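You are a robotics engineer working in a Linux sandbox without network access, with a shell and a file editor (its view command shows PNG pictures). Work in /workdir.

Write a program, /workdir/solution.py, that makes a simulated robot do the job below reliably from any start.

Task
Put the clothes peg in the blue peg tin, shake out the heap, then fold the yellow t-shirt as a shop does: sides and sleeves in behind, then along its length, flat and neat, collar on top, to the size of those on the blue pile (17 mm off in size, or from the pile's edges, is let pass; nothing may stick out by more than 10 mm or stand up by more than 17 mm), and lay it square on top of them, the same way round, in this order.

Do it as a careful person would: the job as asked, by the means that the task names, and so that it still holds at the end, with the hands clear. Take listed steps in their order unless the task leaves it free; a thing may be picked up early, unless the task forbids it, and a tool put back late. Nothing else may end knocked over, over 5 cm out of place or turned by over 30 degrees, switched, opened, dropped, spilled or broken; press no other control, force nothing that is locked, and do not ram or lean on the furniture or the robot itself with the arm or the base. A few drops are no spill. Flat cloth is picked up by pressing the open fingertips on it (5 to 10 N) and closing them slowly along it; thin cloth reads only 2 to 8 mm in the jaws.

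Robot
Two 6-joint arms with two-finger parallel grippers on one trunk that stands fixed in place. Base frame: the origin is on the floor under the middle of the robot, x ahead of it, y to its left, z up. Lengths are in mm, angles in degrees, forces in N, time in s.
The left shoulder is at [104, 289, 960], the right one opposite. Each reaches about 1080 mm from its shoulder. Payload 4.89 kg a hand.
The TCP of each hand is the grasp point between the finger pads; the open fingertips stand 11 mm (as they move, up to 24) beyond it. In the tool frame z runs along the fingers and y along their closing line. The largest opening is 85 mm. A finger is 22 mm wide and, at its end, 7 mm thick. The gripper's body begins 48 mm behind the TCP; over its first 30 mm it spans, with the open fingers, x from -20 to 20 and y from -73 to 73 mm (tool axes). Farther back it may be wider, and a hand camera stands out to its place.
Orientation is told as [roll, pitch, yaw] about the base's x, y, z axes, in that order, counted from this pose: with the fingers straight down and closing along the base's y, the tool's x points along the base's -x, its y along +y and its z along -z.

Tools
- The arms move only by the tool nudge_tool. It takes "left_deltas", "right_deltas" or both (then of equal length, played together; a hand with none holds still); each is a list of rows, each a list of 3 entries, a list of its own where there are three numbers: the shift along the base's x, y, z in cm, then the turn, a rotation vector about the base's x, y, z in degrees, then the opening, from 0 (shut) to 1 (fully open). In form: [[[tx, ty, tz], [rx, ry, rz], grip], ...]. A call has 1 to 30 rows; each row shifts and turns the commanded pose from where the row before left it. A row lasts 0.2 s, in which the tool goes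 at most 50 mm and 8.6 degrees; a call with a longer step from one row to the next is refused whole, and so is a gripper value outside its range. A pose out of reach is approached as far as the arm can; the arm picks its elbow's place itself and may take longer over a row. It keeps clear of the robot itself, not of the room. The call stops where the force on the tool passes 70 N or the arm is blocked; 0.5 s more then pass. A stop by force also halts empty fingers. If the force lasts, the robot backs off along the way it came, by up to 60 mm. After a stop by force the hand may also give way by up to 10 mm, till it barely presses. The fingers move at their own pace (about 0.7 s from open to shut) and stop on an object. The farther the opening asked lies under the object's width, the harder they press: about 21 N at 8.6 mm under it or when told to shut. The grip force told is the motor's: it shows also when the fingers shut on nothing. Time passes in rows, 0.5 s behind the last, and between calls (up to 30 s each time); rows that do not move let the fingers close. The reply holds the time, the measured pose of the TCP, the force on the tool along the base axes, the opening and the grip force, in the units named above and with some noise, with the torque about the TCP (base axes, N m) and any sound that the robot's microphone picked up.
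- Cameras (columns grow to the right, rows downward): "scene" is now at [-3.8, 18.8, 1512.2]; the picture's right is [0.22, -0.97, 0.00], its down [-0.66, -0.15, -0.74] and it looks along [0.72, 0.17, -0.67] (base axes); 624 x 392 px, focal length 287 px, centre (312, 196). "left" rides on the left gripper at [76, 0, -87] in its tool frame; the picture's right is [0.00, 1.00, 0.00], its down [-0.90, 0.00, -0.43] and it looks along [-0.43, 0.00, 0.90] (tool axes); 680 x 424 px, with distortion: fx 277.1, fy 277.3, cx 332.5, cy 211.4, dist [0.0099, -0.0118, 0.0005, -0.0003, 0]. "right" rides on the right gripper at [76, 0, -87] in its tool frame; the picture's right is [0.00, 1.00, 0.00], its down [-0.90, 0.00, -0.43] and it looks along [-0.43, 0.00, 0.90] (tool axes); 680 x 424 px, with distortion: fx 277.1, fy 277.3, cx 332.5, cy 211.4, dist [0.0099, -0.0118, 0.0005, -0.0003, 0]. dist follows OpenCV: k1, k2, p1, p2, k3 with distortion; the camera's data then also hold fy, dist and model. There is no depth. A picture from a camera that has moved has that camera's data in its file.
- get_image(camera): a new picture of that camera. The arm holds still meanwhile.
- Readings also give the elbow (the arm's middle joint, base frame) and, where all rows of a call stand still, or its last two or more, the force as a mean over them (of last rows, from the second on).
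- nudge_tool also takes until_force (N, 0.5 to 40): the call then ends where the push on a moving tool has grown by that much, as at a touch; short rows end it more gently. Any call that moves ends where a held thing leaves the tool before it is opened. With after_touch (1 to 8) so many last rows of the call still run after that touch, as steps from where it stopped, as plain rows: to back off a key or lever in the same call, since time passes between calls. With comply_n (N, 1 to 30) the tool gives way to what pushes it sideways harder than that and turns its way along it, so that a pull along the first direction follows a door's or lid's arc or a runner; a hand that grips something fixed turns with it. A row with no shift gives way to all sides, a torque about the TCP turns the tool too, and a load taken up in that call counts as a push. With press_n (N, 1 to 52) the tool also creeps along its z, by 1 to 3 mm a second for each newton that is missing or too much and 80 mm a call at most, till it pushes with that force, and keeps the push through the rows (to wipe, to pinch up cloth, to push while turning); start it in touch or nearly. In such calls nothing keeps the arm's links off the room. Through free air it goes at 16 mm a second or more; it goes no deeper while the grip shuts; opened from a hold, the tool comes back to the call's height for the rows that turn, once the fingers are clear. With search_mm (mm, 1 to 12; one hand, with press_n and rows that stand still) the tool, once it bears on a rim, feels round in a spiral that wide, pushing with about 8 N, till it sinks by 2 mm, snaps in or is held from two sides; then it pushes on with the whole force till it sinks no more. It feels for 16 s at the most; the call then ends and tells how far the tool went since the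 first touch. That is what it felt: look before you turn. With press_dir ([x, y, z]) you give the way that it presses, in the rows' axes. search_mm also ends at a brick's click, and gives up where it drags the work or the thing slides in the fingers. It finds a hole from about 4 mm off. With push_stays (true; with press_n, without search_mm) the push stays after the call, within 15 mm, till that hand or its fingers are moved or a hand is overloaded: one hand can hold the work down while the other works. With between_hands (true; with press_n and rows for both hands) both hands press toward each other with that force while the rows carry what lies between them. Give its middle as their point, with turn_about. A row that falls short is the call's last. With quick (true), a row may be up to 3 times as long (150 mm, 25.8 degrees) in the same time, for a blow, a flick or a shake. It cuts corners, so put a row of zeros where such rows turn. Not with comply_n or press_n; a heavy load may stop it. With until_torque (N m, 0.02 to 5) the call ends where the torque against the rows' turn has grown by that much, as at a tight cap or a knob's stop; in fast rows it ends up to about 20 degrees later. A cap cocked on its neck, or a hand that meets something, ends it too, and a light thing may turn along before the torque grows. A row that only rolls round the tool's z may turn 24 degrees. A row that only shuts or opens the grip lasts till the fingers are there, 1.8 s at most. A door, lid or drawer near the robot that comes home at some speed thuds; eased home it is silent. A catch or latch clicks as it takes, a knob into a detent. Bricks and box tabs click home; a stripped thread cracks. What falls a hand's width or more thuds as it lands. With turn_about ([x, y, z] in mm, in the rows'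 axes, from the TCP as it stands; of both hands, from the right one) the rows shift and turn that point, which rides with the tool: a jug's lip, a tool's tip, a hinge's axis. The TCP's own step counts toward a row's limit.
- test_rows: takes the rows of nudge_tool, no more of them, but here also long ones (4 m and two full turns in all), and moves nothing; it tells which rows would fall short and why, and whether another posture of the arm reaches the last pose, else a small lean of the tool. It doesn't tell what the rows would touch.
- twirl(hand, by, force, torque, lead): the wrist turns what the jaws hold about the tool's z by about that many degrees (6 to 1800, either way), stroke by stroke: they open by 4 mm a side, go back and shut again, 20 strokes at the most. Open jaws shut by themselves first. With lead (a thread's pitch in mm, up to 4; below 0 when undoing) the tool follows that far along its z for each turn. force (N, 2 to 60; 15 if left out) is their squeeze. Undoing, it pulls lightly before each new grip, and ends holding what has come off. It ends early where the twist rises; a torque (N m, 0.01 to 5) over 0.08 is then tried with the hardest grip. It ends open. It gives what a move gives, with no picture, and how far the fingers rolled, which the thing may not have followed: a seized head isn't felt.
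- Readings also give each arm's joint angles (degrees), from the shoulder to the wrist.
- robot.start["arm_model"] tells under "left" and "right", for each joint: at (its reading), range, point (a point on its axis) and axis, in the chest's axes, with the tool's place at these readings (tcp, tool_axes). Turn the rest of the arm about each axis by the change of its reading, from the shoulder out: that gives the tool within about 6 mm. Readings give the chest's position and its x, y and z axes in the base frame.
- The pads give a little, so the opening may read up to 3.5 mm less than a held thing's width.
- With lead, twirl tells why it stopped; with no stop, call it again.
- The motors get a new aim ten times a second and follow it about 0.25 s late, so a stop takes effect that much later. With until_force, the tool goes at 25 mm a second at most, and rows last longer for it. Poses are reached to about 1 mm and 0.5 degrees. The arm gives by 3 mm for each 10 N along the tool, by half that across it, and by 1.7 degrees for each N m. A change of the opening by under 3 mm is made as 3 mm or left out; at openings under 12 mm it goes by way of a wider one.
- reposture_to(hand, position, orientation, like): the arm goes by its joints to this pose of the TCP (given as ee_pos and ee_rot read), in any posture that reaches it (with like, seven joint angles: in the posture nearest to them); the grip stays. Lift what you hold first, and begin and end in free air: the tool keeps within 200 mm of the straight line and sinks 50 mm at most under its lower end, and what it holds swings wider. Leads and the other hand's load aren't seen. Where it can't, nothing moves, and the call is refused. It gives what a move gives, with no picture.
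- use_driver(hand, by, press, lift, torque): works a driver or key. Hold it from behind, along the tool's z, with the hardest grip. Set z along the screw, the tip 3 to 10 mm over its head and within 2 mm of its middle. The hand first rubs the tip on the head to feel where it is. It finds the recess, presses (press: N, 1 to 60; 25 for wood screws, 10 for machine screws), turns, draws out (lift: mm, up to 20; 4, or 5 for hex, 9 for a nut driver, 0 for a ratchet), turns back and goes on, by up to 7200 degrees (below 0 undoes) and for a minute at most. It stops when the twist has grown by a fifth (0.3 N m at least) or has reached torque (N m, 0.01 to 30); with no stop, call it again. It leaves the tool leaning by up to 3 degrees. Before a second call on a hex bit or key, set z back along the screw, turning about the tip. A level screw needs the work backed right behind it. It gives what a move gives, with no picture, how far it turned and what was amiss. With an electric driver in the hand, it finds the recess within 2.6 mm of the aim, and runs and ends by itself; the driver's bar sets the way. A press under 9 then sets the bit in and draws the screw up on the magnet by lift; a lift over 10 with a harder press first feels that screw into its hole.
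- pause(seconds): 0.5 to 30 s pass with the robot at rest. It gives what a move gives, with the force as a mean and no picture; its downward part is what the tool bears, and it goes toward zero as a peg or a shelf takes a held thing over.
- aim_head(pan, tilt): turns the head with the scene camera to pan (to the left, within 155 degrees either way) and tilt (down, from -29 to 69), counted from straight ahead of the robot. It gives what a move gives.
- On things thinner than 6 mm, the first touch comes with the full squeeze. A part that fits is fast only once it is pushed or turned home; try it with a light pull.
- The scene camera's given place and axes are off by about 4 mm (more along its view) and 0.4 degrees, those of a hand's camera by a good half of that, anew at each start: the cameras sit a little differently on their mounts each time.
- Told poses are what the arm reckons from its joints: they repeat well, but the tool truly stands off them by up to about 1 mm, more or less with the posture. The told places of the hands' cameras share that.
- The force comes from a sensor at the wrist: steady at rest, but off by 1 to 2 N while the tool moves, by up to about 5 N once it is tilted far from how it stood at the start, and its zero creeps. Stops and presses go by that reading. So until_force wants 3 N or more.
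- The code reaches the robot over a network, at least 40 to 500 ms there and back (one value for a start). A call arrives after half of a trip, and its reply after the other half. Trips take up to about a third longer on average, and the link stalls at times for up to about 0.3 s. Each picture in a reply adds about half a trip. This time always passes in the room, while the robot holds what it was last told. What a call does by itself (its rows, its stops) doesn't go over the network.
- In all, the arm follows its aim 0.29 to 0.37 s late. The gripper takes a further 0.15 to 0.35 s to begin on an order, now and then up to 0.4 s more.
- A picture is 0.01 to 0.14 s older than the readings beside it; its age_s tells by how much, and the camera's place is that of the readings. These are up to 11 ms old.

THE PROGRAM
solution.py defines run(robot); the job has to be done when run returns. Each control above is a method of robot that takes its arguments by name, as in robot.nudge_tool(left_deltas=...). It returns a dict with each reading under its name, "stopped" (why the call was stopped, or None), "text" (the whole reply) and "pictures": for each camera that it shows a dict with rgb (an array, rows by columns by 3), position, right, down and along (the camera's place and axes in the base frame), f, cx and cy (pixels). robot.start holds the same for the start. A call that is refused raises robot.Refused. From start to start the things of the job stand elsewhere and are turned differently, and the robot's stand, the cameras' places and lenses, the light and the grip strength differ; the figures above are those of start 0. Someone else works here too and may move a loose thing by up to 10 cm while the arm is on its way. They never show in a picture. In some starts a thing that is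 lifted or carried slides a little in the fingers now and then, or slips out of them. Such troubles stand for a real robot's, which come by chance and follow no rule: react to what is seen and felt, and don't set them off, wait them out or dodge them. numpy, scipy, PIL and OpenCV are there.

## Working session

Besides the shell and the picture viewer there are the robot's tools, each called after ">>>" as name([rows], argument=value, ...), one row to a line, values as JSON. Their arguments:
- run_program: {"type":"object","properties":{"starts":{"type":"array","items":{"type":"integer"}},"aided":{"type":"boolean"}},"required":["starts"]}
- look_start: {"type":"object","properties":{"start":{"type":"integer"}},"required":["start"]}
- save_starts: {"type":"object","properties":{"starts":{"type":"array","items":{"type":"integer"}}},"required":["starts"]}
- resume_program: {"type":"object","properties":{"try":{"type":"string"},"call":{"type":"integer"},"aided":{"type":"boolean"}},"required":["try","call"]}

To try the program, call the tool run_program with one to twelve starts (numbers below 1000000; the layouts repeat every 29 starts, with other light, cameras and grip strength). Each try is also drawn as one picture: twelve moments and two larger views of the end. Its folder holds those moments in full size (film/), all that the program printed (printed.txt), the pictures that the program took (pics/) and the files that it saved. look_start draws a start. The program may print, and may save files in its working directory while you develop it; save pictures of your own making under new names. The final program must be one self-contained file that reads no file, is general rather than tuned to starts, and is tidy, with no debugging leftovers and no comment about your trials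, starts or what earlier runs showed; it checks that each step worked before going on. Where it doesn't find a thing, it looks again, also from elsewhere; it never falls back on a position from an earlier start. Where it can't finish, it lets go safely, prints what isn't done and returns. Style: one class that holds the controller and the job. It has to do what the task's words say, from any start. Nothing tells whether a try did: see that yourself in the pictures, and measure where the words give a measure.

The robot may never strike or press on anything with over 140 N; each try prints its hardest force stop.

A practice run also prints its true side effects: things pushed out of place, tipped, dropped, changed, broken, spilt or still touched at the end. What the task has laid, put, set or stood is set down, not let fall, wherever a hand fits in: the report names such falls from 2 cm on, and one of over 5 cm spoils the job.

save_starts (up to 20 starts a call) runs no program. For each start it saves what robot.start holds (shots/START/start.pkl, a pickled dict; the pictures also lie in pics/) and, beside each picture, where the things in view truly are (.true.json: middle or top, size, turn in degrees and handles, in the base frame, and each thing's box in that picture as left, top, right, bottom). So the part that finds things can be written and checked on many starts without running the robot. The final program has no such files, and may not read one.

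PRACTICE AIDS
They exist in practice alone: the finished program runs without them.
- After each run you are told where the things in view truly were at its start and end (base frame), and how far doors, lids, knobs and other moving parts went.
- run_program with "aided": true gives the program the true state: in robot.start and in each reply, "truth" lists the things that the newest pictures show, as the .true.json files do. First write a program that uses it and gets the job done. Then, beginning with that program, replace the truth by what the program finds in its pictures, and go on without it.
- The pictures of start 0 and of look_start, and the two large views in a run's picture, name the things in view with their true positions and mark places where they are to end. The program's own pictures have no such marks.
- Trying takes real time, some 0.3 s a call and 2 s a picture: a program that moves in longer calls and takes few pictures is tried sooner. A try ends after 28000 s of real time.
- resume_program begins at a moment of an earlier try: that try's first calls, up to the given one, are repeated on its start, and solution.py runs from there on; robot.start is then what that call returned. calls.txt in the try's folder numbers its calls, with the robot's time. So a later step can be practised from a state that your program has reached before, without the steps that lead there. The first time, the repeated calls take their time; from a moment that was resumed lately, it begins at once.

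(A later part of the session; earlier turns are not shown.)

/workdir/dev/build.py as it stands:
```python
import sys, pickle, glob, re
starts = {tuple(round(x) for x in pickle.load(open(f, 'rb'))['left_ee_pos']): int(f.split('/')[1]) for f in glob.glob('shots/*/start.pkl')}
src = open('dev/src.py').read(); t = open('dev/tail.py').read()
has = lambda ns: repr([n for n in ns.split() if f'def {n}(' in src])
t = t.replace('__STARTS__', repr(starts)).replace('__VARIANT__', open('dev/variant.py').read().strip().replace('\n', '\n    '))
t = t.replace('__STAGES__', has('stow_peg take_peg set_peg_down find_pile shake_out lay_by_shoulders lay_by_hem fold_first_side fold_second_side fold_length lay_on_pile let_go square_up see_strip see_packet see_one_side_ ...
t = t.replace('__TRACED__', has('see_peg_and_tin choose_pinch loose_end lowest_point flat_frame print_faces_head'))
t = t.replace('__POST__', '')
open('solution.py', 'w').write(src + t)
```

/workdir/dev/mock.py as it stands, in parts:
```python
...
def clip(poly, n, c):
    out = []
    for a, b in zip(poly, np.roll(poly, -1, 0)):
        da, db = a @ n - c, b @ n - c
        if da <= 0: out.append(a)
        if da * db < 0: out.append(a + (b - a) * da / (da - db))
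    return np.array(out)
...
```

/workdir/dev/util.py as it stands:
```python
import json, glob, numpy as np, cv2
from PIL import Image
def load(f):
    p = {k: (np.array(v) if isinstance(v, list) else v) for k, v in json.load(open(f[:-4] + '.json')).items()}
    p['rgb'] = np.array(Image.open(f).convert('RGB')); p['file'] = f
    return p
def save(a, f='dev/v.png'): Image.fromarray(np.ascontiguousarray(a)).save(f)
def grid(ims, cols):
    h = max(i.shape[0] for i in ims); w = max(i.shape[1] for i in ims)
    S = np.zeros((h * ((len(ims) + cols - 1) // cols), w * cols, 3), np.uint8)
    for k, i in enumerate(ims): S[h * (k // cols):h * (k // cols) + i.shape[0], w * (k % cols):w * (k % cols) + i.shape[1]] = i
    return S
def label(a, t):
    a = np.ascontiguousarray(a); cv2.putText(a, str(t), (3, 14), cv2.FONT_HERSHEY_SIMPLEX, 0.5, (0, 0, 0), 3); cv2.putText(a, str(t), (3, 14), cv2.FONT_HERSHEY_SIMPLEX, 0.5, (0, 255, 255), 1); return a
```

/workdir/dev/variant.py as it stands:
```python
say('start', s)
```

>>> run_program(starts=[4], aided=true)

```text
start 4: the program ran to its end; ended at 31 s after 95 calls; force stops 0; side effects: none; picture: runs/025_start4/film.png
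truly, at the start (base frame, mm): clothes peg middle [878.0, 439.0, 745.0], turned -75.0 degrees; peg tin top [920.0, 540.0, 744.0], turned -90.0 degrees; yellow t-shirt middle [813.0, 54.0, 772.0], its own corners (two of the hem, then the upper outer ends) [[734.0, 50.0, 741.0], [806.0, 59.0, 741.0], [862.0, -44.0, 741.0], [758.0, 131.0, 741.0]], the middle of its top edge [897.0, 32.0, 745.0], 20% lying open; folded blue t-shirt middle [768.0, -245.0, 771.0], turned -65.0 degrees; folded blue t-shirt middle [775.0, -239.0, 750.0], turned -67.0 degrees
truly, at the end (base frame, mm): clothes peg middle [878.0, 439.0, 745.0], turned -75.0 degrees; peg tin top [920.0, 540.0, 744.0], turned -90.0 degrees; yellow t-shirt middle [813.0, 54.0, 772.0], its own corners (two of the hem, then the upper outer ends) [[734.0, 50.0, 741.0], [806.0, 59.0, 741.0], [862.0, -44.0, 741.0], [758.0, 131.0, 741.0]], the middle of its top edge [897.0, 32.0, 745.0], 20% lying open; folded blue t-shirt middle [768.0, -245.0, 771.0], turned -65.0 degrees; folded blue t-shirt middle [775.0, -239.0, 750.0], turned -67.0 degrees; blue peg tin middle [920.0, 540.0, 755.0], turned -90.0 degrees
bad 0
```

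```bash
cd /workdir; python dev/build.py; cp dev/src.py dev/src_v5.py
```

```text
(no output)
```

>>> run_program(starts=[0,5,8,1,2,3,6,7,12,11,15,21], aided=true)

```text
start 0: the program ran to its end; ended at 624 s after 262 calls; force stops 0; side effects: none; picture: runs/026_start0/film.png
truly, at the start (base frame, mm): clothes peg middle [817.0, 438.0, 745.0], turned -122.0 degrees; peg tin top [920.0, 540.0, 744.0], turned -90.0 degrees; yellow t-shirt middle [807.0, 36.0, 772.0], its own corners (two of the hem, then the upper outer ends) [[886.0, 40.0, 741.0], [814.0, 31.0, 741.0], [758.0, 134.0, 741.0], [862.0, -41.0, 741.0]], the middle of its top edge [723.0, 58.0, 745.0], 21% lying open
truly, at the end (base frame, mm): clothes peg middle [920.0, 541.0, 749.0], turned -89.0 degrees; peg tin top [920.0, 540.0, 744.0], turned -90.0 degrees; yellow t-shirt middle [742.0, 42.0, 747.0], its own corners (two of the hem, then the upper outer ends) [[960.0, 110.0, 750.0], [959.0, 8.0, 749.0], [636.0, 73.0, 755.0], [638.0, -4.0, 769.0]], the middle of its top edge [567.0, 45.0, 711.0], 52% lying open; folded blue t-shirt middle [836.0, -205.0, 771.0], turned -102.0 degrees; folded blue t-shirt middle [839.0, -215.0, 750.0], turned -104.0 degrees
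truly, parts that move: pizza box lid flap turns from 90 (shut) to 0 (open) degrees: 0 at the start, 0 to 0 on the way, 0 at the end; pizza box lid turns from 90 (shut) to 0 (open) degrees: 0 at the start, 0 to 0 on the way, 0 at the end; pizza box right lid wing turns from 90 (shut) to 0 (open) degrees: 0 at the start, 0 to 0 on the way, 0 at the end; pizza box left lid wing turns from 90 (shut) to 0 (open) degrees: 0 at the start, 0 to 0 on the way, 0 at the end
FAILED fold_length TimeoutError()
t=622 esheshsfehhehhesf

start 5: the program ran to its end; ended at 621 s after 246 calls; force stops 0; side effects: cook tee is still touched; picture: runs/026_start5/film.png
truly, at the start (base frame, mm): clothes peg middle [929.0, 383.0, 745.0], turned -76.0 degrees; peg tin top [920.0, 540.0, 744.0], turned -90.0 degrees; yellow t-shirt middle [807.0, 36.0, 772.0], its own corners (two of the hem, then the upper outer ends) [[886.0, 40.0, 741.0], [814.0, 31.0, 741.0], [758.0, 134.0, 741.0], [862.0, -41.0, 741.0]], the middle of its top edge [723.0, 58.0, 745.0], 21% lying open; folded blue t-shirt middle [747.0, -334.0, 771.0], turned -88.0 degrees
truly, at the end (base frame, mm): clothes peg middle [919.0, 538.0, 749.0], turned -90.0 degrees; peg tin top [920.0, 540.0, 744.0], turned -90.0 degrees; yellow t-shirt middle [790.0, 120.0, 971.0], its own corners (two of the hem, then the upper outer ends) [[863.0, 264.0, 1168.0], [718.0, 31.0, 1154.0], [737.0, -26.0, 852.0], [873.0, 271.0, 846.0]], the middle of its top edge [771.0, 122.0, 775.0], 15% lying open
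truly, parts that move: pizza box lid flap turns from 90 (shut) to 0 (open) degrees: 0 at the start, 0 to 0 on the way, 0 at the end; pizza box lid turns from 90 (shut) to 0 (open) degrees: 0 at the start, 0 to 0 on the way, 0 at the end; pizza box right lid wing turns from 90 (shut) to 0 (open) degrees: 0 at the start, 0 to 0 on the way, 0 at the end
FAILED lay_by_hem TimeoutError()
t=620 ehhfeshfehsh

start 8: the program ran to its end; ended at 623 s after 281 calls; force stops 0; side effects: cook tee is still touched; picture: runs/026_start8/film.png
truly, at the start (base frame, mm): clothes peg middle [900.0, 415.0, 745.0], turned -106.0 degrees; peg tin top [920.0, 540.0, 744.0], turned -90.0 degrees; yellow t-shirt middle [807.0, 36.0, 772.0], its own corners (two of the hem, then the upper outer ends) [[886.0, 40.0, 741.0], [814.0, 31.0, 741.0], [758.0, 134.0, 741.0], [862.0, -41.0, 741.0]], the middle of its top edge [723.0, 58.0, 745.0], 21% lying open; folded blue t-shirt middle [781.0, -363.0, 771.0], turned -109.0 degrees
truly, at the end (base frame, mm): clothes peg middle [919.0, 539.0, 749.0], turned -90.0 degrees; peg tin top [920.0, 540.0, 744.0], turned -90.0 degrees; yellow t-shirt middle [740.0, 93.0, 1175.0], its own corners (two of the hem, then the upper outer ends) [[687.0, 51.0, 950.0], [653.0, 106.0, 1119.0], [754.0, 110.0, 1375.0], [740.0, 147.0, 971.0]], the middle of its top edge [791.0, 64.0, 1204.0], 10% lying open; folded blue t-shirt middle [780.0, -362.0, 771.0], turned -109.0 degrees
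truly, parts that move: pizza box lid flap turns from 90 (shut) to 0 (open) degrees: 0 at the start, 0 to 0 on the way, 0 at the end; pizza box lid turns from 90 (shut) to 0 (open) degrees: 0 at the start, 0 to 0 on the way, 0 at the end; pizza box right lid wing turns from 90 (shut) to 0 (open) degrees: 0 at the start, 0 to 0 on the way, 0 at the end
FAILED shake_out TimeoutError()
t=622 eshhesfehshsfe

start 1: the program ran to its end; ended at 624 s after 260 calls; force stops 0; side effects: cook tee is still touched; picture: runs/026_start1/film.png
truly, at the start (base frame, mm): clothes peg middle [792.0, 417.0, 745.0], turned -99.0 degrees; peg tin top [920.0, 540.0, 744.0], turned -90.0 degrees; yellow t-shirt middle [813.0, 54.0, 772.0], its own corners (two of the hem, then the upper outer ends) [[734.0, 50.0, 741.0], [806.0, 59.0, 741.0], [862.0, -44.0, 741.0], [758.0, 131.0, 741.0]], the middle of its top edge [897.0, 32.0, 745.0], 20% lying open
truly, at the end (base frame, mm): clothes peg middle [919.0, 541.0, 749.0], turned -90.0 degrees; peg tin top [920.0, 540.0, 744.0], turned -90.0 degrees; yellow t-shirt middle [796.0, 194.0, 746.0], its own corners (two of the hem, then the upper outer ends) [[943.0, 376.0, 761.0], [682.0, 352.0, 757.0], [665.0, 53.0, 751.0], [938.0, 123.0, 741.0]], the middle of its top edge [794.0, 17.0, 744.0], 75% lying open
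truly, parts that move: pizza box lid flap turns from 90 (shut) to 0 (open) degrees: 0 at the start, 0 to 0 on the way, 0 at the end; pizza box lid turns from 90 (shut) to 0 (open) degrees: 0 at the start, 0 to 0 on the way, 0 at the end; pizza box right lid wing turns from 90 (shut) to 0 (open) degrees: 0 at the start, 0 to 0 on the way, 0 at the end; pizza box left lid wing turns from 90 (shut) to 0 (open) degrees: 0 at the start, 0 to 0 on the way, 0 at the end
FAILED lay_by_shoulders TimeoutError()
t=623 ehsfeshshfehs

start 2: the program ran to its end; ended at 620 s after 280 calls; force stops 0; side effects: none; picture: runs/026_start2/film.png
truly, at the start (base frame, mm): clothes peg middle [784.0, 458.0, 745.0], turned -87.0 degrees; peg tin top [920.0, 540.0, 744.0], turned -90.0 degrees; yellow t-shirt middle [813.0, 54.0, 772.0], its own corners (two of the hem, then the upper outer ends) [[734.0, 50.0, 741.0], [806.0, 59.0, 741.0], [862.0, -44.0, 741.0], [758.0, 131.0, 741.0]], the middle of its top edge [897.0, 32.0, 745.0], 20% lying open
truly, at the end (base frame, mm): clothes peg middle [920.0, 539.0, 749.0], turned -90.0 degrees; peg tin top [920.0, 540.0, 744.0], turned -90.0 degrees; yellow t-shirt middle [776.0, 189.0, 745.0], its own corners (two of the hem, then the upper outer ends) [[950.0, 397.0, 742.0], [644.0, 418.0, 752.0], [603.0, 117.0, 741.0], [943.0, 67.0, 741.0]], the middle of its top edge [756.0, -7.0, 742.0], 92% lying open; blue peg tin middle [920.0, 540.0, 755.0], turned -90.0 degrees; red napkin middle [1131.0, 476.0, 758.0], its own corners [[1149.0, 469.0, 748.0], [1183.0, 395.0, 750.0], [1109.0, 361.0, 741.0], [1029.0, 578.0, 741.0]], 33% lying open; red fry carton middle [860.0, 740.0, 752.0], turned -90.0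 degrees; green fry carton middle [1020.0, 740.0, 752.0], turned -90.0 degrees
truly, parts that move: pizza box lid flap turns from 90 (shut) to 0 (open) degrees: 0 at the start, 0 to 0 on the way, 0 at the end; pizza box lid turns from 90 (shut) to 0 (open) degrees: 0 at the start, 0 to 0 on the way, 0 at the end; pizza box right lid wing turns from 90 (shut) to 0 (open) degrees: 0 at the start, 0 to 0 on the way, 0 at the end; pizza box left lid wing turns from 90 (shut) to 0 (open) degrees: 0 at the start, 0 to 0 on the way, 0 at the end
FAILED lay_by_hem TimeoutError()
t=620 ehshfesfehsh

start 3: the program ran to its end; ended at 621 s after 234 calls; force stops 0; side effects: cook tee is still touched; picture: runs/026_start3/film.png
truly, at the start (base frame, mm): clothes peg middle [861.0, 412.0, 745.0], turned -111.0 degrees; peg tin top [920.0, 540.0, 744.0], turned -90.0 degrees; yellow t-shirt middle [813.0, 54.0, 772.0], its own corners (two of the hem, then the upper outer ends) [[734.0, 50.0, 741.0], [806.0, 59.0, 741.0], [862.0, -44.0, 741.0], [758.0, 131.0, 741.0]], the middle of its top edge [897.0, 32.0, 745.0], 20% lying open
truly, at the end (base frame, mm): clothes peg middle [919.0, 541.0, 749.0], turned -90.0 degrees; peg tin top [920.0, 540.0, 744.0], turned -90.0 degrees; yellow t-shirt middle [792.0, 120.0, 977.0], its own corners (two of the hem, then the upper outer ends) [[856.0, 246.0, 1163.0], [718.0, 41.0, 1163.0], [694.0, 20.0, 864.0], [862.0, 262.0, 844.0]], the middle of its top edge [796.0, 112.0, 779.0], 16% lying open
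truly, parts that move: pizza box lid flap turns from 90 (shut) to 0 (open) degrees: 0 at the start, 0 to 0 on the way, 0 at the end; pizza box lid turns from 90 (shut) to 0 (open) degrees: 0 at the start, 0 to 0 on the way, 0 at the end; pizza box right lid wing turns from 90 (shut) to 0 (open) degrees: 0 at the start, 0 to 0 on the way, 0 at the end
FAILED lay_by_hem TimeoutError()
t=620 ehhshfeehhesh

start 6: the program ran to its end; ended at 624 s after 282 calls; force stops 0; side effects: cook tee is still touched; picture: runs/026_start6/film.png
truly, at the start (base frame, mm): clothes peg middle [865.0, 429.0, 745.0], turned -88.0 degrees; peg tin top [920.0, 540.0, 744.0], turned -90.0 degrees; yellow t-shirt middle [810.0, 58.0, 775.0], its own corners (two of the hem, then the upper outer ends) [[817.0, 102.0, 741.0], [837.0, 52.0, 742.0], [820.0, -58.0, 741.0], [752.0, 98.0, 741.0]], the middle of its top edge [809.0, 29.0, 796.0], 18% lying open
truly, at the end (base frame, mm): clothes peg middle [919.0, 539.0, 749.0], turned -90.0 degrees; peg tin top [920.0, 540.0, 744.0], turned -90.0 degrees; yellow t-shirt middle [728.0, 122.0, 746.0], its own corners (two of the hem, then the upper outer ends) [[661.0, 372.0, 768.0], [849.0, 217.0, 751.0], [779.0, -79.0, 751.0], [898.0, 153.0, 750.0]], the middle of its top edge [731.0, -48.0, 746.0], 54% lying open; blue peg tin middle [920.0, 540.0, 755.0], turned -90.0 degrees; red napkin middle [1131.0, 476.0, 758.0], its own corners [[1149.0, 469.0, 748.0], [1183.0, 395.0, 750.0], [1109.0, 361.0, 741.0], [1029.0, 578.0, 741.0]], 33% lying open; red fry carton middle [860.0, 740.0, 752.0], turned -90.0 degrees
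truly, parts that move: pizza box lid flap turns from 90 (shut) to 0 (open) degrees: 0 at the start, 0 to 0 on the way, 0 at the end; pizza box lid turns from 90 (shut) to 0 (open) degrees: 0 at the start, 0 to 0 on the way, 0 at the end; pizza box right lid wing turns from 90 (shut) to 0 (open) degrees: 0 at the start, 0 to 0 on the way, 0 at the end; pizza box left lid wing turns from 90 (shut) to 0 (open) degrees: 0 at the start, 0 to 0 on the way, 0 at the end
FAILED lay_by_hem TimeoutError()
t=624 ehshshsfesfeh

start 7: the program ran to its end; ended at 628 s after 289 calls; force stops 0; side effects: cook tee is still touched; picture: runs/026_start7/film.png
truly, at the start (base frame, mm): clothes peg middle [836.0, 448.0, 745.0], turned -110.0 degrees; peg tin top [920.0, 540.0, 744.0], turned -90.0 degrees; yellow t-shirt middle [810.0, 58.0, 775.0], its own corners (two of the hem, then the upper outer ends) [[817.0, 102.0, 741.0], [837.0, 52.0, 742.0], [820.0, -58.0, 741.0], [752.0, 98.0, 741.0]], the middle of its top edge [809.0, 29.0, 796.0], 18% lying open; folded blue t-shirt middle [789.0, -245.0, 771.0], turned -115.0 degrees; folded blue t-shirt middle [798.0, -240.0, 750.0], turned -117.0 degrees
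truly, at the end (base frame, mm): clothes peg middle [920.0, 541.0, 749.0], turned -90.0 degrees; peg tin top [920.0, 540.0, 744.0], turned -90.0 degrees; yellow t-shirt middle [729.0, 63.0, 745.0], its own corners (two of the hem, then the upper outer ends) [[961.0, 175.0, 742.0], [946.0, -23.0, 748.0], [608.0, 70.0, 752.0], [654.0, 253.0, 741.0]], the middle of its top edge [544.0, 48.0, 723.0], 73% lying open; folded blue t-shirt middle [798.0, -240.0, 750.0], turned -117.0 degrees; folded blue t-shirt middle [789.0, -245.0, 771.0], turned -115.0 degrees
truly, parts that move: pizza box lid flap turns from 90 (shut) to 0 (open) degrees: 0 at the start, 0 to 0 on the way, 0 at the end; pizza box lid turns from 90 (shut) to 0 (open) degrees: 0 at the start, 0 to 0 on the way, 0 at the end; pizza box right lid wing turns from 90 (shut) to 0 (open) degrees: 0 at the start, 0 to 0 on the way, 0 at the end
FAILED fold_first_side TimeoutError()
t=627 eshshhfeshfehsf

start 12: the program ran to its end; ended at 621 s after 259 calls; force stops 0; side effects: cook tee is still touched; picture: runs/026_start12/film.png
truly, at the start (base frame, mm): clothes peg middle [834.0, 451.0, 745.0], turned -114.0 degrees; peg tin top [920.0, 540.0, 744.0], turned -90.0 degrees; yellow t-shirt middle [810.0, 58.0, 775.0], its own corners (two of the hem, then the upper outer ends) [[817.0, 102.0, 741.0], [837.0, 52.0, 742.0], [820.0, -58.0, 741.0], [752.0, 98.0, 741.0]], the middle of its top edge [809.0, 29.0, 796.0], 18% lying open; folded blue t-shirt middle [844.0, -220.0, 771.0], turned -100.0 degrees; folded blue t-shirt middle [854.0, -223.0, 750.0], turned -103.0 degrees; blue peg tin middle [920.0, 540.0, 755.0], turned -90.0 degrees
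truly, at the end (base frame, mm): clothes peg middle [919.0, 541.0, 749.0], turned -90.0 degrees; peg tin top [920.0, 540.0, 744.0], turned -90.0 degrees; yellow t-shirt middle [751.0, 43.0, 753.0], its own corners (two of the hem, then the upper outer ends) [[851.0, 82.0, 754.0], [843.0, -4.0, 754.0], [784.0, 89.0, 755.0], [767.0, 28.0, 744.0]], the middle of its top edge [802.0, 51.0, 772.0], 27% lying open; folded blue t-shirt middle [854.0, -223.0, 750.0], turned -103.0 degrees; folded blue t-shirt middle [844.0, -220.0, 771.0], turned -100.0 degrees; blue peg tin middle [920.0, 540.0, 755.0], turned -90.0 degrees
truly, parts that move: pizza box lid flap turns from 90 (shut) to 0 (open) degrees: 0 at the start, 0 to 0 on the way, 0 at the end; pizza box lid turns from 90 (shut) to 0 (open) degrees: 0 at the start, 0 to 0 on the way, 0 at the end; pizza box right lid wing turns from 90 (shut) to 0 (open) degrees: 0 at the start, 0 to 0 on the way, 0 at the end; pizza box left lid wing turns from 90 (shut) to 0 (open) degrees: 0 at the start, 0 to 0 on the way, 0 at the end
FAILED fold_length TimeoutError()
t=621 esesheshshshshsf

start 11: the program ran to its end; ended at 622 s after 287 calls; force stops 0; side effects: cook tee is still touched; picture: runs/026_start11/film.png
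truly, at the start (base frame, mm): clothes peg middle [787.0, 456.0, 745.0], turned -67.0 degrees; peg tin top [920.0, 540.0, 744.0], turned -90.0 degrees; yellow t-shirt middle [810.0, 32.0, 775.0], its own corners (two of the hem, then the upper outer ends) [[803.0, -12.0, 741.0], [783.0, 38.0, 742.0], [800.0, 148.0, 741.0], [868.0, -8.0, 741.0]], the middle of its top edge [811.0, 62.0, 796.0], 18% lying open; folded blue t-shirt middle [758.0, -248.0, 771.0], turned -85.0 degrees; folded blue t-shirt middle [770.0, -240.0, 750.0], turned -87.0 degrees; blue peg tin middle [920.0, 540.0, 755.0], turned -90.0 degrees
truly, at the end (base frame, mm): clothes peg middle [919.0, 540.0, 749.0], turned -90.0 degrees; peg tin top [920.0, 540.0, 744.0], turned -90.0 degrees; yellow t-shirt middle [811.0, 158.0, 996.0], its own corners (two of the hem, then the upper outer ends) [[711.0, 16.0, 847.0], [814.0, 166.0, 757.0], [878.0, 261.0, 922.0], [727.0, 62.0, 1161.0]], the middle of its top edge [835.0, 238.0, 1150.0], 16% lying open
truly, parts that move: pizza box lid flap turns from 90 (shut) to 0 (open) degrees: 0 at the start, 0 to 0 on the way, 0 at the end; pizza box lid turns from 90 (shut) to 0 (open) degrees: 0 at the start, 0 to 0 on the way, 0 at the end; pizza box right lid wing turns from 90 (shut) to 0 (open) degrees: 0 at the start, 0 to 0 on the way, 0 at the end; pizza box left lid wing turns from 90 (shut) to 0 (open) degrees: 0 at the start, 0 to 0 on the way, 0 at the end
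FAILED lay_by_hem TimeoutError()
t=621 eshhsfeshfehh

start 15: the program ran to its end; ended at 625 s after 257 calls; force stops 0; side effects: cook tee is still touched; picture: runs/026_start15/film.png
truly, at the start (base frame, mm): clothes peg middle [824.0, 456.0, 745.0], turned -116.0 degrees; peg tin top [920.0, 540.0, 744.0], turned -90.0 degrees; yellow t-shirt middle [810.0, 32.0, 775.0], its own corners (two of the hem, then the upper outer ends) [[803.0, -12.0, 741.0], [783.0, 38.0, 742.0], [800.0, 148.0, 741.0], [868.0, -8.0, 741.0]], the middle of its top edge [811.0, 62.0, 796.0], 18% lying open
truly, at the end (base frame, mm): yellow t-shirt middle [786.0, 98.0, 1295.0], its own corners (two of the hem, then the upper outer ends) [[757.0, 148.0, 1111.0], [823.0, 118.0, 1216.0], [766.0, 106.0, 1383.0], [764.0, 131.0, 1130.0]], the middle of its top edge [861.0, 128.0, 1309.0], 10% lying open
truly, parts that move: pizza box lid flap turns from 90 (shut) to 0 (open) degrees: 0 at the start, 0 to 0 on the way, 0 at the end; pizza box lid turns from 90 (shut) to 0 (open) degrees: 0 at the start, 0 to 0 on the way, 0 at the end; pizza box right lid wing turns from 90 (shut) to 0 (open) degrees: 0 at the start, 0 to 0 on the way, 0 at the end; pizza box left lid wing turns from 90 (shut) to 0 (open) degrees: 0 at the start, 0 to 0 on the way, 0 at the end
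FAILED shake_out TimeoutError()
t=625 eeshhfesfe

start 21: the program ran to its end; ended at 624 s after 278 calls; force stops 0; side effects: cook tee is still touched; picture: runs/026_start21/film.png
truly, at the start (base frame, mm): clothes peg middle [823.0, 451.0, 745.0], turned -100.0 degrees; peg tin top [920.0, 540.0, 744.0], turned -90.0 degrees; yellow t-shirt middle [810.0, 32.0, 775.0], its own corners (two of the hem, then the upper outer ends) [[803.0, -12.0, 741.0], [783.0, 38.0, 742.0], [800.0, 148.0, 741.0], [868.0, -8.0, 741.0]], the middle of its top edge [811.0, 62.0, 796.0], 18% lying open; blue peg tin middle [920.0, 540.0, 755.0], turned -90.0 degrees
truly, at the end (base frame, mm): clothes peg middle [919.0, 537.0, 749.0], turned -90.0 degrees; peg tin top [920.0, 540.0, 744.0], turned -90.0 degrees; yellow t-shirt middle [777.0, 60.0, 1198.0], its own corners (two of the hem, then the upper outer ends) [[770.0, 123.0, 959.0], [833.0, 16.0, 1067.0], [804.0, 113.0, 1317.0], [802.0, 69.0, 1054.0]], the middle of its top edge [796.0, 107.0, 1294.0], 10% lying open
truly, parts that move: pizza box lid flap turns from 90 (shut) to 0 (open) degrees: 0 at the start, 0 to 0 on the way, 0 at the end; pizza box lid turns from 90 (shut) to 0 (open) degrees: 0 at the start, 0 to 0 on the way, 0 at the end; pizza box right lid wing turns from 90 (shut) to 0 (open) degrees: 0 at the start, 0 to 0 on the way, 0 at the end; pizza box left lid wing turns from 90 (shut) to 0 (open) degrees: 0 at the start, 0 to 0 on the way, 0 at the end
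FAILED shake_out TimeoutError()
t=623 eshsfeeshsfehe
```

```bash
cd /workdir; cat > dev/ev.py <<'E'
import re, glob, sys
for f in sorted(glob.glob(f'runs/{sys.argv[1]}_start*/log.txt'), key=lambda f: int(re.search(r'start(\d+)', f)[1])):
    out = []; n = 0; stage = ''
    for l in open(f):
        m = re.match(r'n=(\d+) t=([\d.]+).*o=([\d.]+) R .*o=([\d.]+)', l)
        if m:
            n = m[1]
            if 'press_n' in l and stage.startswith(('fold_', 'lay_on')): out.append(f'o={m[3]}/{m[4]}')
        m = re.match(r'== (\w+).* t=(\d+)', l)
        if m and not m[1].startswith('see_'):
            stage = m[1]
            if re.match('fold_|lay_on|square', stage): out.append(f"\n   {stage.replace('fold_', '')}@{m[2]}#{n}")
        if 'EXPECT' in l: out.append(re.sub(r'(\.\d)\d+', r'\1', l[l.index('['):].strip().replace(' ', '')))
        if 'ERROR' in l and 'see_one_side_folded a side' not in l and 'see_one_side_folded the shirt' not in l: out.append('ERR(%s)' % ' '.join(l.split()[1:])[:70])
    print(re.search(r'start(\d+)', f)[1], ' '.join(out))
E
python dev/ev.py 026
```

```text
0 ERR(lay_by_shoulders the cloth is out of reach) 
   first_side@276#114 o=4.5/4.8 [13.0,(-3.0,1.5)] [(149.0,154.5),244.3] 
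   second_side@314#127 o=3.6/3.9 [18.0,(-9.5,-3.5),(-13.0,-2.0)] 
   length@334#134 [10.0,-11.6] [9.6,3.4,-16.3] 
   lay_on_pile@366#147 o=3.6/6.3 
   square_up@385#155 [16.5,-12.3] ERR(see_packet the folded shirt is off in size) ERR(square_up the folded shirt is off in size) ERR(shake_out the fingers caught no cloth) ERR(lay_by_hem the cloth is out of reach) ERR(lay_by_hem the cloth is out of reach) ERR(shake_out the fingers caught no cloth) ERR(lay_by_hem the cloth is out of reach) ERR(lay_by_hem the cloth is out of reach) 
   first_side@567#239 o=3.6/4.8 [3.5,(-4.0,1.5)] [(159.5,163.5),247.8] 
   second_side@605#253 o=2.4/2.4 [7.0,(-4.0,2.5),(-4.0,3.5)] 
   length@622#260
1 
   first_side@140#64 o=3.6/5.6 [7.5,(-4.0,3.0)] [(153.5,159.5),253.2] 
   second_side@176#77 o=3.1/2.8 [15.0,(-7.0,-2.0),(-6.5,-2.5)] 
   length@193#84 [0.0,-19.5] ERR(see_packet the folded shirt is off in size) 
   first_side@435#185 o=5.3/4.5 [8.5,(-1.5,4.0)] [(154.5,159.5),254.6] 
   second_side@470#198 o=2.8/2.8 [9.5,(-3.5,0.0),(-3.5,0.5)] 
   length@486#205 [-0.5,-22.2] ERR(see_packet the folded shirt is off in size)
2 
   first_side@161#78 o=3.6/4.0 [7.0,(-3.0,2.5)] [(146.5,153.5),240.5] 
   second_side@195#92 o=2.5/2.9 [6.0,(-5.5,-0.5),(-7.0,5.5)] 
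   length@210#99 [3.5,-22.0] ERR(see_packet the folded shirt is off in size) 
   first_side@356#167 o=5.1/4.0 [6.0,(-2.5,3.0)] [(166.5,168.5),253.5] 
   second_side@392#180 o=2.9/2.9 [6.5,(-4.5,1.0),(-4.5,0.0)] 
   length@411#187 [3.5,-26.8] ERR(see_packet the folded shirt is off in size)
3 
   first_side@235#91 o=4.4/3.6 [5.0,(-3.0,2.0)] [(155.5,158.5),247.3] 
   second_side@271#104 o=3.6/3.2 [3.5,(-6.0,0.5),(-4.0,1.5)] 
   length@291#111 [3.5,-7.3] [4.2,0.9,-4.5] 
   lay_on_pile@323#124 o=5.2/6.8 ERR(lay_on_pile a move was cut short: stopped in row 23 (right hand): the ) ERR(see_packet the shirt is not folded with its front on top) ERR(shake_out a move was cut short: stopped in row 3 (left hand): the held)
5 
   first_side@155#64 o=3.9/3.3 [5.5,(-4.0,2.5)] [(158.0,164.5),259.7] 
   second_side@193#77 o=4.8/2.7 [4.5,(-5.5,1.5),(-6.5,2.5)] 
   length@214#84 [11.0,-21.1] ERR(see_packet the folded shirt is off in size) 
   first_side@392#158 o=3.6/3.6 [4.0,(-2.0,1.5)] [(148.0,155.5),251.9] 
   second_side@428#171 o=2.4/3.3 [12.0,(-8.0,-3.0),(-7.0,0.5)] 
   length@449#178 [5.5,-18.9] ERR(see_packet the folded shirt is off in size)
6 
   first_side@300#137 o=6.5/3.1 [5.5,(-2.0,1.5)] [(155.5,159.5),253.0] 
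   second_side@336#151 o=3.1/1.6 [9.5,(-5.0,-1.5),(-6.5,2.0)] 
   length@354#158 [2.0,-16.9] ERR(see_packet the folded shirt is off in size) 
   first_side@479#219 o=6.5/5.9 [3.5,(-3.0,2.5)] [(157.5,161.5),254.4] 
   second_side@514#233 o=3.1/2.5 [9.5,(-6.5,-1.0),(-7.0,4.5)] 
   length@533#240 [3.5,-21.6] ERR(see_packet the folded shirt is off in size)
7 ERR(lay_by_hem the cloth is out of reach) 
   first_side@203#96 o=3.5/4.5 [2.0,(-2.0,1.0)] [(148.0,157.5),252.3] 
   second_side@236#110 o=3.2/2.9 [12.0,(-4.0,1.0),(-10.0,3.5)] 
   length@251#117 [5.5,-19.9] ERR(see_packet the folded shirt is off in size) 
   first_side@410#194 o=3.8/3.2 [8.5,(-2.0,0.0)] [(156.5,160.0),248.7] 
   second_side@442#207 o=2.9/3.8 [15.0,(-4.5,1.0),(-3.5,3.5)] 
   length@460#214 [3.5,-18.3] ERR(see_packet the folded shirt is off in size) 
   first_side@601#278 o=3.5/3.2
8 ERR(lay_by_hem the cloth is out of reach) ERR(lay_by_hem the cloth is out of reach) 
   first_side@183#90 o=3.2/4.0 [17.5,(-1.5,5.0)] [(161.0,166.0),239.4] 
   second_side@218#103 o=3.6/4.8 [16.5,(-3.0,0.0),(-4.0,8.0)] 
   length@236#110 [6.0,-16.1] ERR(see_packet the folded shirt is off in size) 
   first_side@480#218 o=4.0/4.0 [10.0,(-2.0,0.5)] [(163.5,167.5),250.6] 
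   second_side@516#231 o=3.6/3.6 [9.5,(-5.0,-1.5),(-4.5,0.0)] 
   length@534#238 [3.5,-11.1] [0.5,0.1,-3.4] 
   lay_on_pile@562#251 o=4.8/3.6 
   square_up@582#260 [4.0,3.6] [13.3,8.7,1.5] ERR(see_packet the folded shirt is not neat) ERR(square_up the folded shirt is not neat)
11 
   first_side@235#109 o=4.3/3.6 [8.0,(-5.5,3.5)] [(143.0,152.5),252.2] 
   second_side@268#122 o=2.6/2.6 [9.5,(-7.0,1.5),(-4.5,6.0)] 
   length@283#129 [3.5,-19.4] ERR(see_packet the folded shirt is off in size) 
   first_side@477#222 o=3.6/3.6 [9.5,(-3.0,1.5)] [(147.5,150.0),240.2] 
   second_side@510#236 o=3.6/4.3 [23.5,(-6.0,-1.0),(-12.5,0.5)] ERR(see_strip a side is not folded straight) ERR(shake_out something slipped out of the fingers)
12 
   first_side@551#231 o=3.5/4.0 [7.5,(-1.0,2.0)] [(155.0,159.0),246.1] 
   second_side@585#244 o=3.2/3.5 [9.5,(-3.0,0.0),(-6.5,4.0)] 
   length@606#251
15 
   first_side@278#116 o=3.6/4.0 [4.0,(-3.5,3.0)] [(155.5,159.5),246.9] 
   second_side@316#129 o=2.8/2.8 [3.5,(-7.0,1.0),(-6.5,0.5)] 
   length@333#136 [1.5,-19.1] ERR(see_packet the folded shirt is off in size) 
   first_side@482#196 o=3.6/3.2 [3.5,(-2.5,1.5)] [(163.5,174.5),243.2] 
   second_side@520#210 o=3.6/4.0 [6.5,(-3.5,1.0),(-3.5,1.5)] 
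   length@540#217 [7.5,-27.7] ERR(see_packet the folded shirt is off in size)
21 
   first_side@173#79 o=3.6/3.6 [2.5,(-3.0,4.0)] [(148.5,153.5),248.9] 
   second_side@203#92 o=3.6/2.4 [8.5,(-4.0,1.5),(-5.5,6.0)] 
   length@223#99 [9.5,-20.7] ERR(see_packet the folded shirt is off in size) 
   first_side@431#193 o=4.3/5.3 [8.0,(-2.5,4.0)] [(150.5,156.5),250.6] 
   second_side@465#205 o=2.9/2.4 [8.0,(-8.0,-2.0),(-6.5,-0.5)] 
   length@482#212 [-1.5,-25.1] ERR(see_packet the folded shirt is off in size) ERR(lay_by_hem something slipped out of the fingers)
```

```bash
cd /workdir; cat > dev/t19.py <<'E'
import re, glob, ast, numpy as np
for f in sorted(glob.glob('runs/026_start*/log.txt')):
    L = open(f).read().split('\n')
    for i, l in enumerate(L):
        if l.startswith('== fold_length'):
            fr = ast.literal_eval(l[l.index('['):l.index('{')])[1]
            T0 = [x for x in L[:i] if 'TRUTH' in x][-1]; T0 = ast.literal_eval(T0[T0.index("{'corners"):])
            seg = L[i + 1:i + 22]
            ns = [re.search(r'L (\[.*?\]) F(\[.*?\]) o=([\d.]+) R (\[.*?\]) F(\[.*?\]) o=([\d.]+)', x) for x in seg if x.startswith('n=')]
            T = [x for x in seg if 'TRUTH' in x]; E = [x for x in seg if 'off in size [' in x]
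            if len(ns) < 4 or not E: continue
            T = ast.literal_eval(T[-1][T[-1].index("{'corners"):])
            g = [(eval(m[1])[0] + eval(m[4])[0]) / 2 for m in ns]
            xs = sorted(c[0] for c in T['corners'])
            print(f[9:-8], 'fr', fr[0], fr[2], 'hem0', np.mean([c[0] for c in T0['own_corners'][:2]]), 'neck0', T0['neck'][0], T0['neck'][2], 'grip %.0f' % (g[2] + 23), ns[2][3], ns[2][6], 'end %.0f' % (g[3] - 4), ns[3][3], ns[3][6],
                  '| fold %.0f far %.0f' % (np.mean(xs[:2]), np.mean(xs[2:])), 'hem', np.mean([c[0] for c in T['own_corners'][:2]]), 'neck', T['neck'][0], T['neck'][2], 'top', T['top_z'], E[0][E[0].index('['):])
E
python dev/t19.py
```

```text
start0 fr 546.3 180.1 hem0 965.0 neck0 566.0 711.0 grip 593 7.2 4.5 end 821 5.7 3.9 | fold 667 far 858 hem 850.0 neck 870.0 743.0 top 778.0 [10.0, -11.66]
start1 fr 526.4 181.7 hem0 949.5 neck0 571.0 697.0 grip 586 6.7 6.7 end 791 3.9 4.8 | fold 652 far 842 hem 839.0 neck 819.0 767.0 top 793.0 [0.0, -19.59]
start1 fr 533.4 181.3 hem0 959.0 neck0 569.0 708.0 grip 585 5.6 4.8 end 804 3.6 4.5 | fold 656 far 857 hem 852.0 neck 828.0 764.0 top 798.0 [-0.5, -22.2]
start11 fr 526.4 179.9 hem0 949.5 neck0 571.0 702.0 grip 590 6.9 7.3 end 786 6.3 6.3 | fold 648 far 842 hem 838.5 neck 844.0 752.0 top 786.0 [3.5, -19.43]
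start15 fr 541.6 180.8 hem0 963.0 neck0 570.0 713.0 grip 591 7.6 3.6 end 815 6.4 3.2 | fold 662 far 864 hem 854.5 neck 854.0 751.0 top 785.0 [1.5, -19.15]
start15 fr 538.6 181.5 hem0 964.0 neck0 567.0 714.0 grip 592 4.8 4.4 end 810 4.0 4.0 | fold 665 far 860 hem 856.0 neck 850.0 765.0 top 796.0 [7.5, -27.71]
start2 fr 539.9 181.1 hem0 961.0 neck0 568.0 714.0 grip 589 4.0 4.8 end 814 3.6 4.8 | fold 662 far 862 hem 855.0 neck 850.0 746.0 top 775.0 [3.5, -22.09]
start2 fr 520.9 181.3 hem0 944.5 neck0 569.0 691.0 grip 588 6.5 4.0 end 775 5.5 3.6 | fold 643 far 836 hem 830.5 neck 821.0 763.0 top 801.0 [3.5, -26.86]
start21 fr 534.5 179.7 hem0 956.5 neck0 572.0 705.0 grip 591 4.8 3.6 end 800 4.3 3.6 | fold 652 far 847 hem 842.5 neck 851.0 754.0 top 786.0 [9.5, -20.76]
start21 fr 526.0 180.0 hem0 951.0 neck0 568.0 697.0 grip 592 7.7 4.3 end 783 6.7 4.3 | fold 648 far 838 hem 834.0 neck 798.0 763.0 top 798.0 [-1.5, -25.1]
start3 fr 540.9 180.7 hem0 962.0 neck0 568.0 709.0 grip 592 6.0 4.4 end 813 5.2 4.0 | fold 668 far 853 hem 849.5 neck 862.0 744.0 top 779.0 [3.5, -7.31]
start5 fr 530.1 181.8 hem0 950.0 neck0 567.0 700.0 grip 587 5.7 6.0 end 795 3.6 4.8 | fold 654 far 846 hem 842.0 neck 848.0 753.0 top 779.0 [11.0, -21.15]
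start5 fr 532.8 181.6 hem0 955.0 neck0 566.0 706.0 grip 588 4.8 6.0 end 800 3.9 3.9 | fold 653 far 848 hem 845.0 neck 829.0 767.0 top 798.0 [5.5, -18.91]
start6 fr 528.0 181.7 hem0 954.0 neck0 564.0 699.0 grip 588 7.1 4.0 end 790 6.8 4.0 | fold 648 far 842 hem 839.5 neck 842.0 755.0 top 791.0 [2.0, -16.95]
start6 fr 536.5 182.0 hem0 958.5 neck0 571.0 707.0 grip 588 3.1 4.3 end 808 2.8 4.0 | fold 657 far 854 hem 848.5 neck 838.0 771.0 top 796.0 [3.5, -21.62]
start7 fr 539.9 182.2 hem0 957.5 neck0 568.0 712.0 grip 586 3.5 3.5 end 816 3.2 3.5 | fold 662 far 866 hem 854.5 neck 841.0 770.0 top 794.0 [5.5, -19.93]
start7 fr 531.2 180.9 hem0 958.5 neck0 569.0 703.0 grip 588 6.7 3.8 end 797 3.5 3.8 | fold 653 far 852 hem 849.0 neck 837.0 765.0 top 801.0 [3.5, -18.31]
start8 fr 517.0 181.3 hem0 941.0 neck0 565.0 694.0 grip 586 5.2 5.6 end 771 4.8 4.0 | fold 635 far 837 hem 832.5 neck 780.0 766.0 top 793.0 [6.0, -16.17]
start8 fr 539.0 180.8 hem0 962.5 neck0 567.0 707.0 grip 587 5.2 3.6 end 814 4.8 3.6 | fold 659 far 858 hem 853.0 neck 859.0 754.0 top 790.0 [3.5, -11.17]
```

```bash
cd /workdir; cat > dev/stg.py <<'E'
import sys,re; sys.path.insert(0,'/workdir')
exec(open('dev/util.py').read())
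# python dev/stg.py RUN stage-regex scale cols x0 x1 y0 y1
run, pat, sc, cols = sys.argv[1], sys.argv[2], float(sys.argv[3]), int(sys.argv[4]); x0, x1, y0, y1 = map(int, sys.argv[5:9])
rows=[]
for f in sorted(glob.glob(f'runs/{run}_start*/look_*.npz'), key=lambda f: (int(re.search(r'start(\d+)', f)[1]), f)):
    z=np.load(f)
    if not re.search(pat, str(z['stage'])): continue
    im=z['im'].astype(np.float32); im=np.clip(im*min(2.2,200/np.median(im[z['cloth']][:,0])),0,255).astype(np.uint8)
    im=cv2.resize(im[(x0-500)//2:(x1-500)//2,(y0+640)//2:(y1+640)//2][::-1,::-1],None,fx=sc,fy=sc,interpolation=cv2.INTER_CUBIC if sc > 1 else cv2.INTER_AREA)
    rows.append(label(im, re.search(r'start(\d+)', f)[1] + ' ' + f[-7:-4]))
save(grid(rows,cols))
E
python dev/stg.py 026 find_pile 1.5 7 620 940 -100 200
```

```text
(no output)
```

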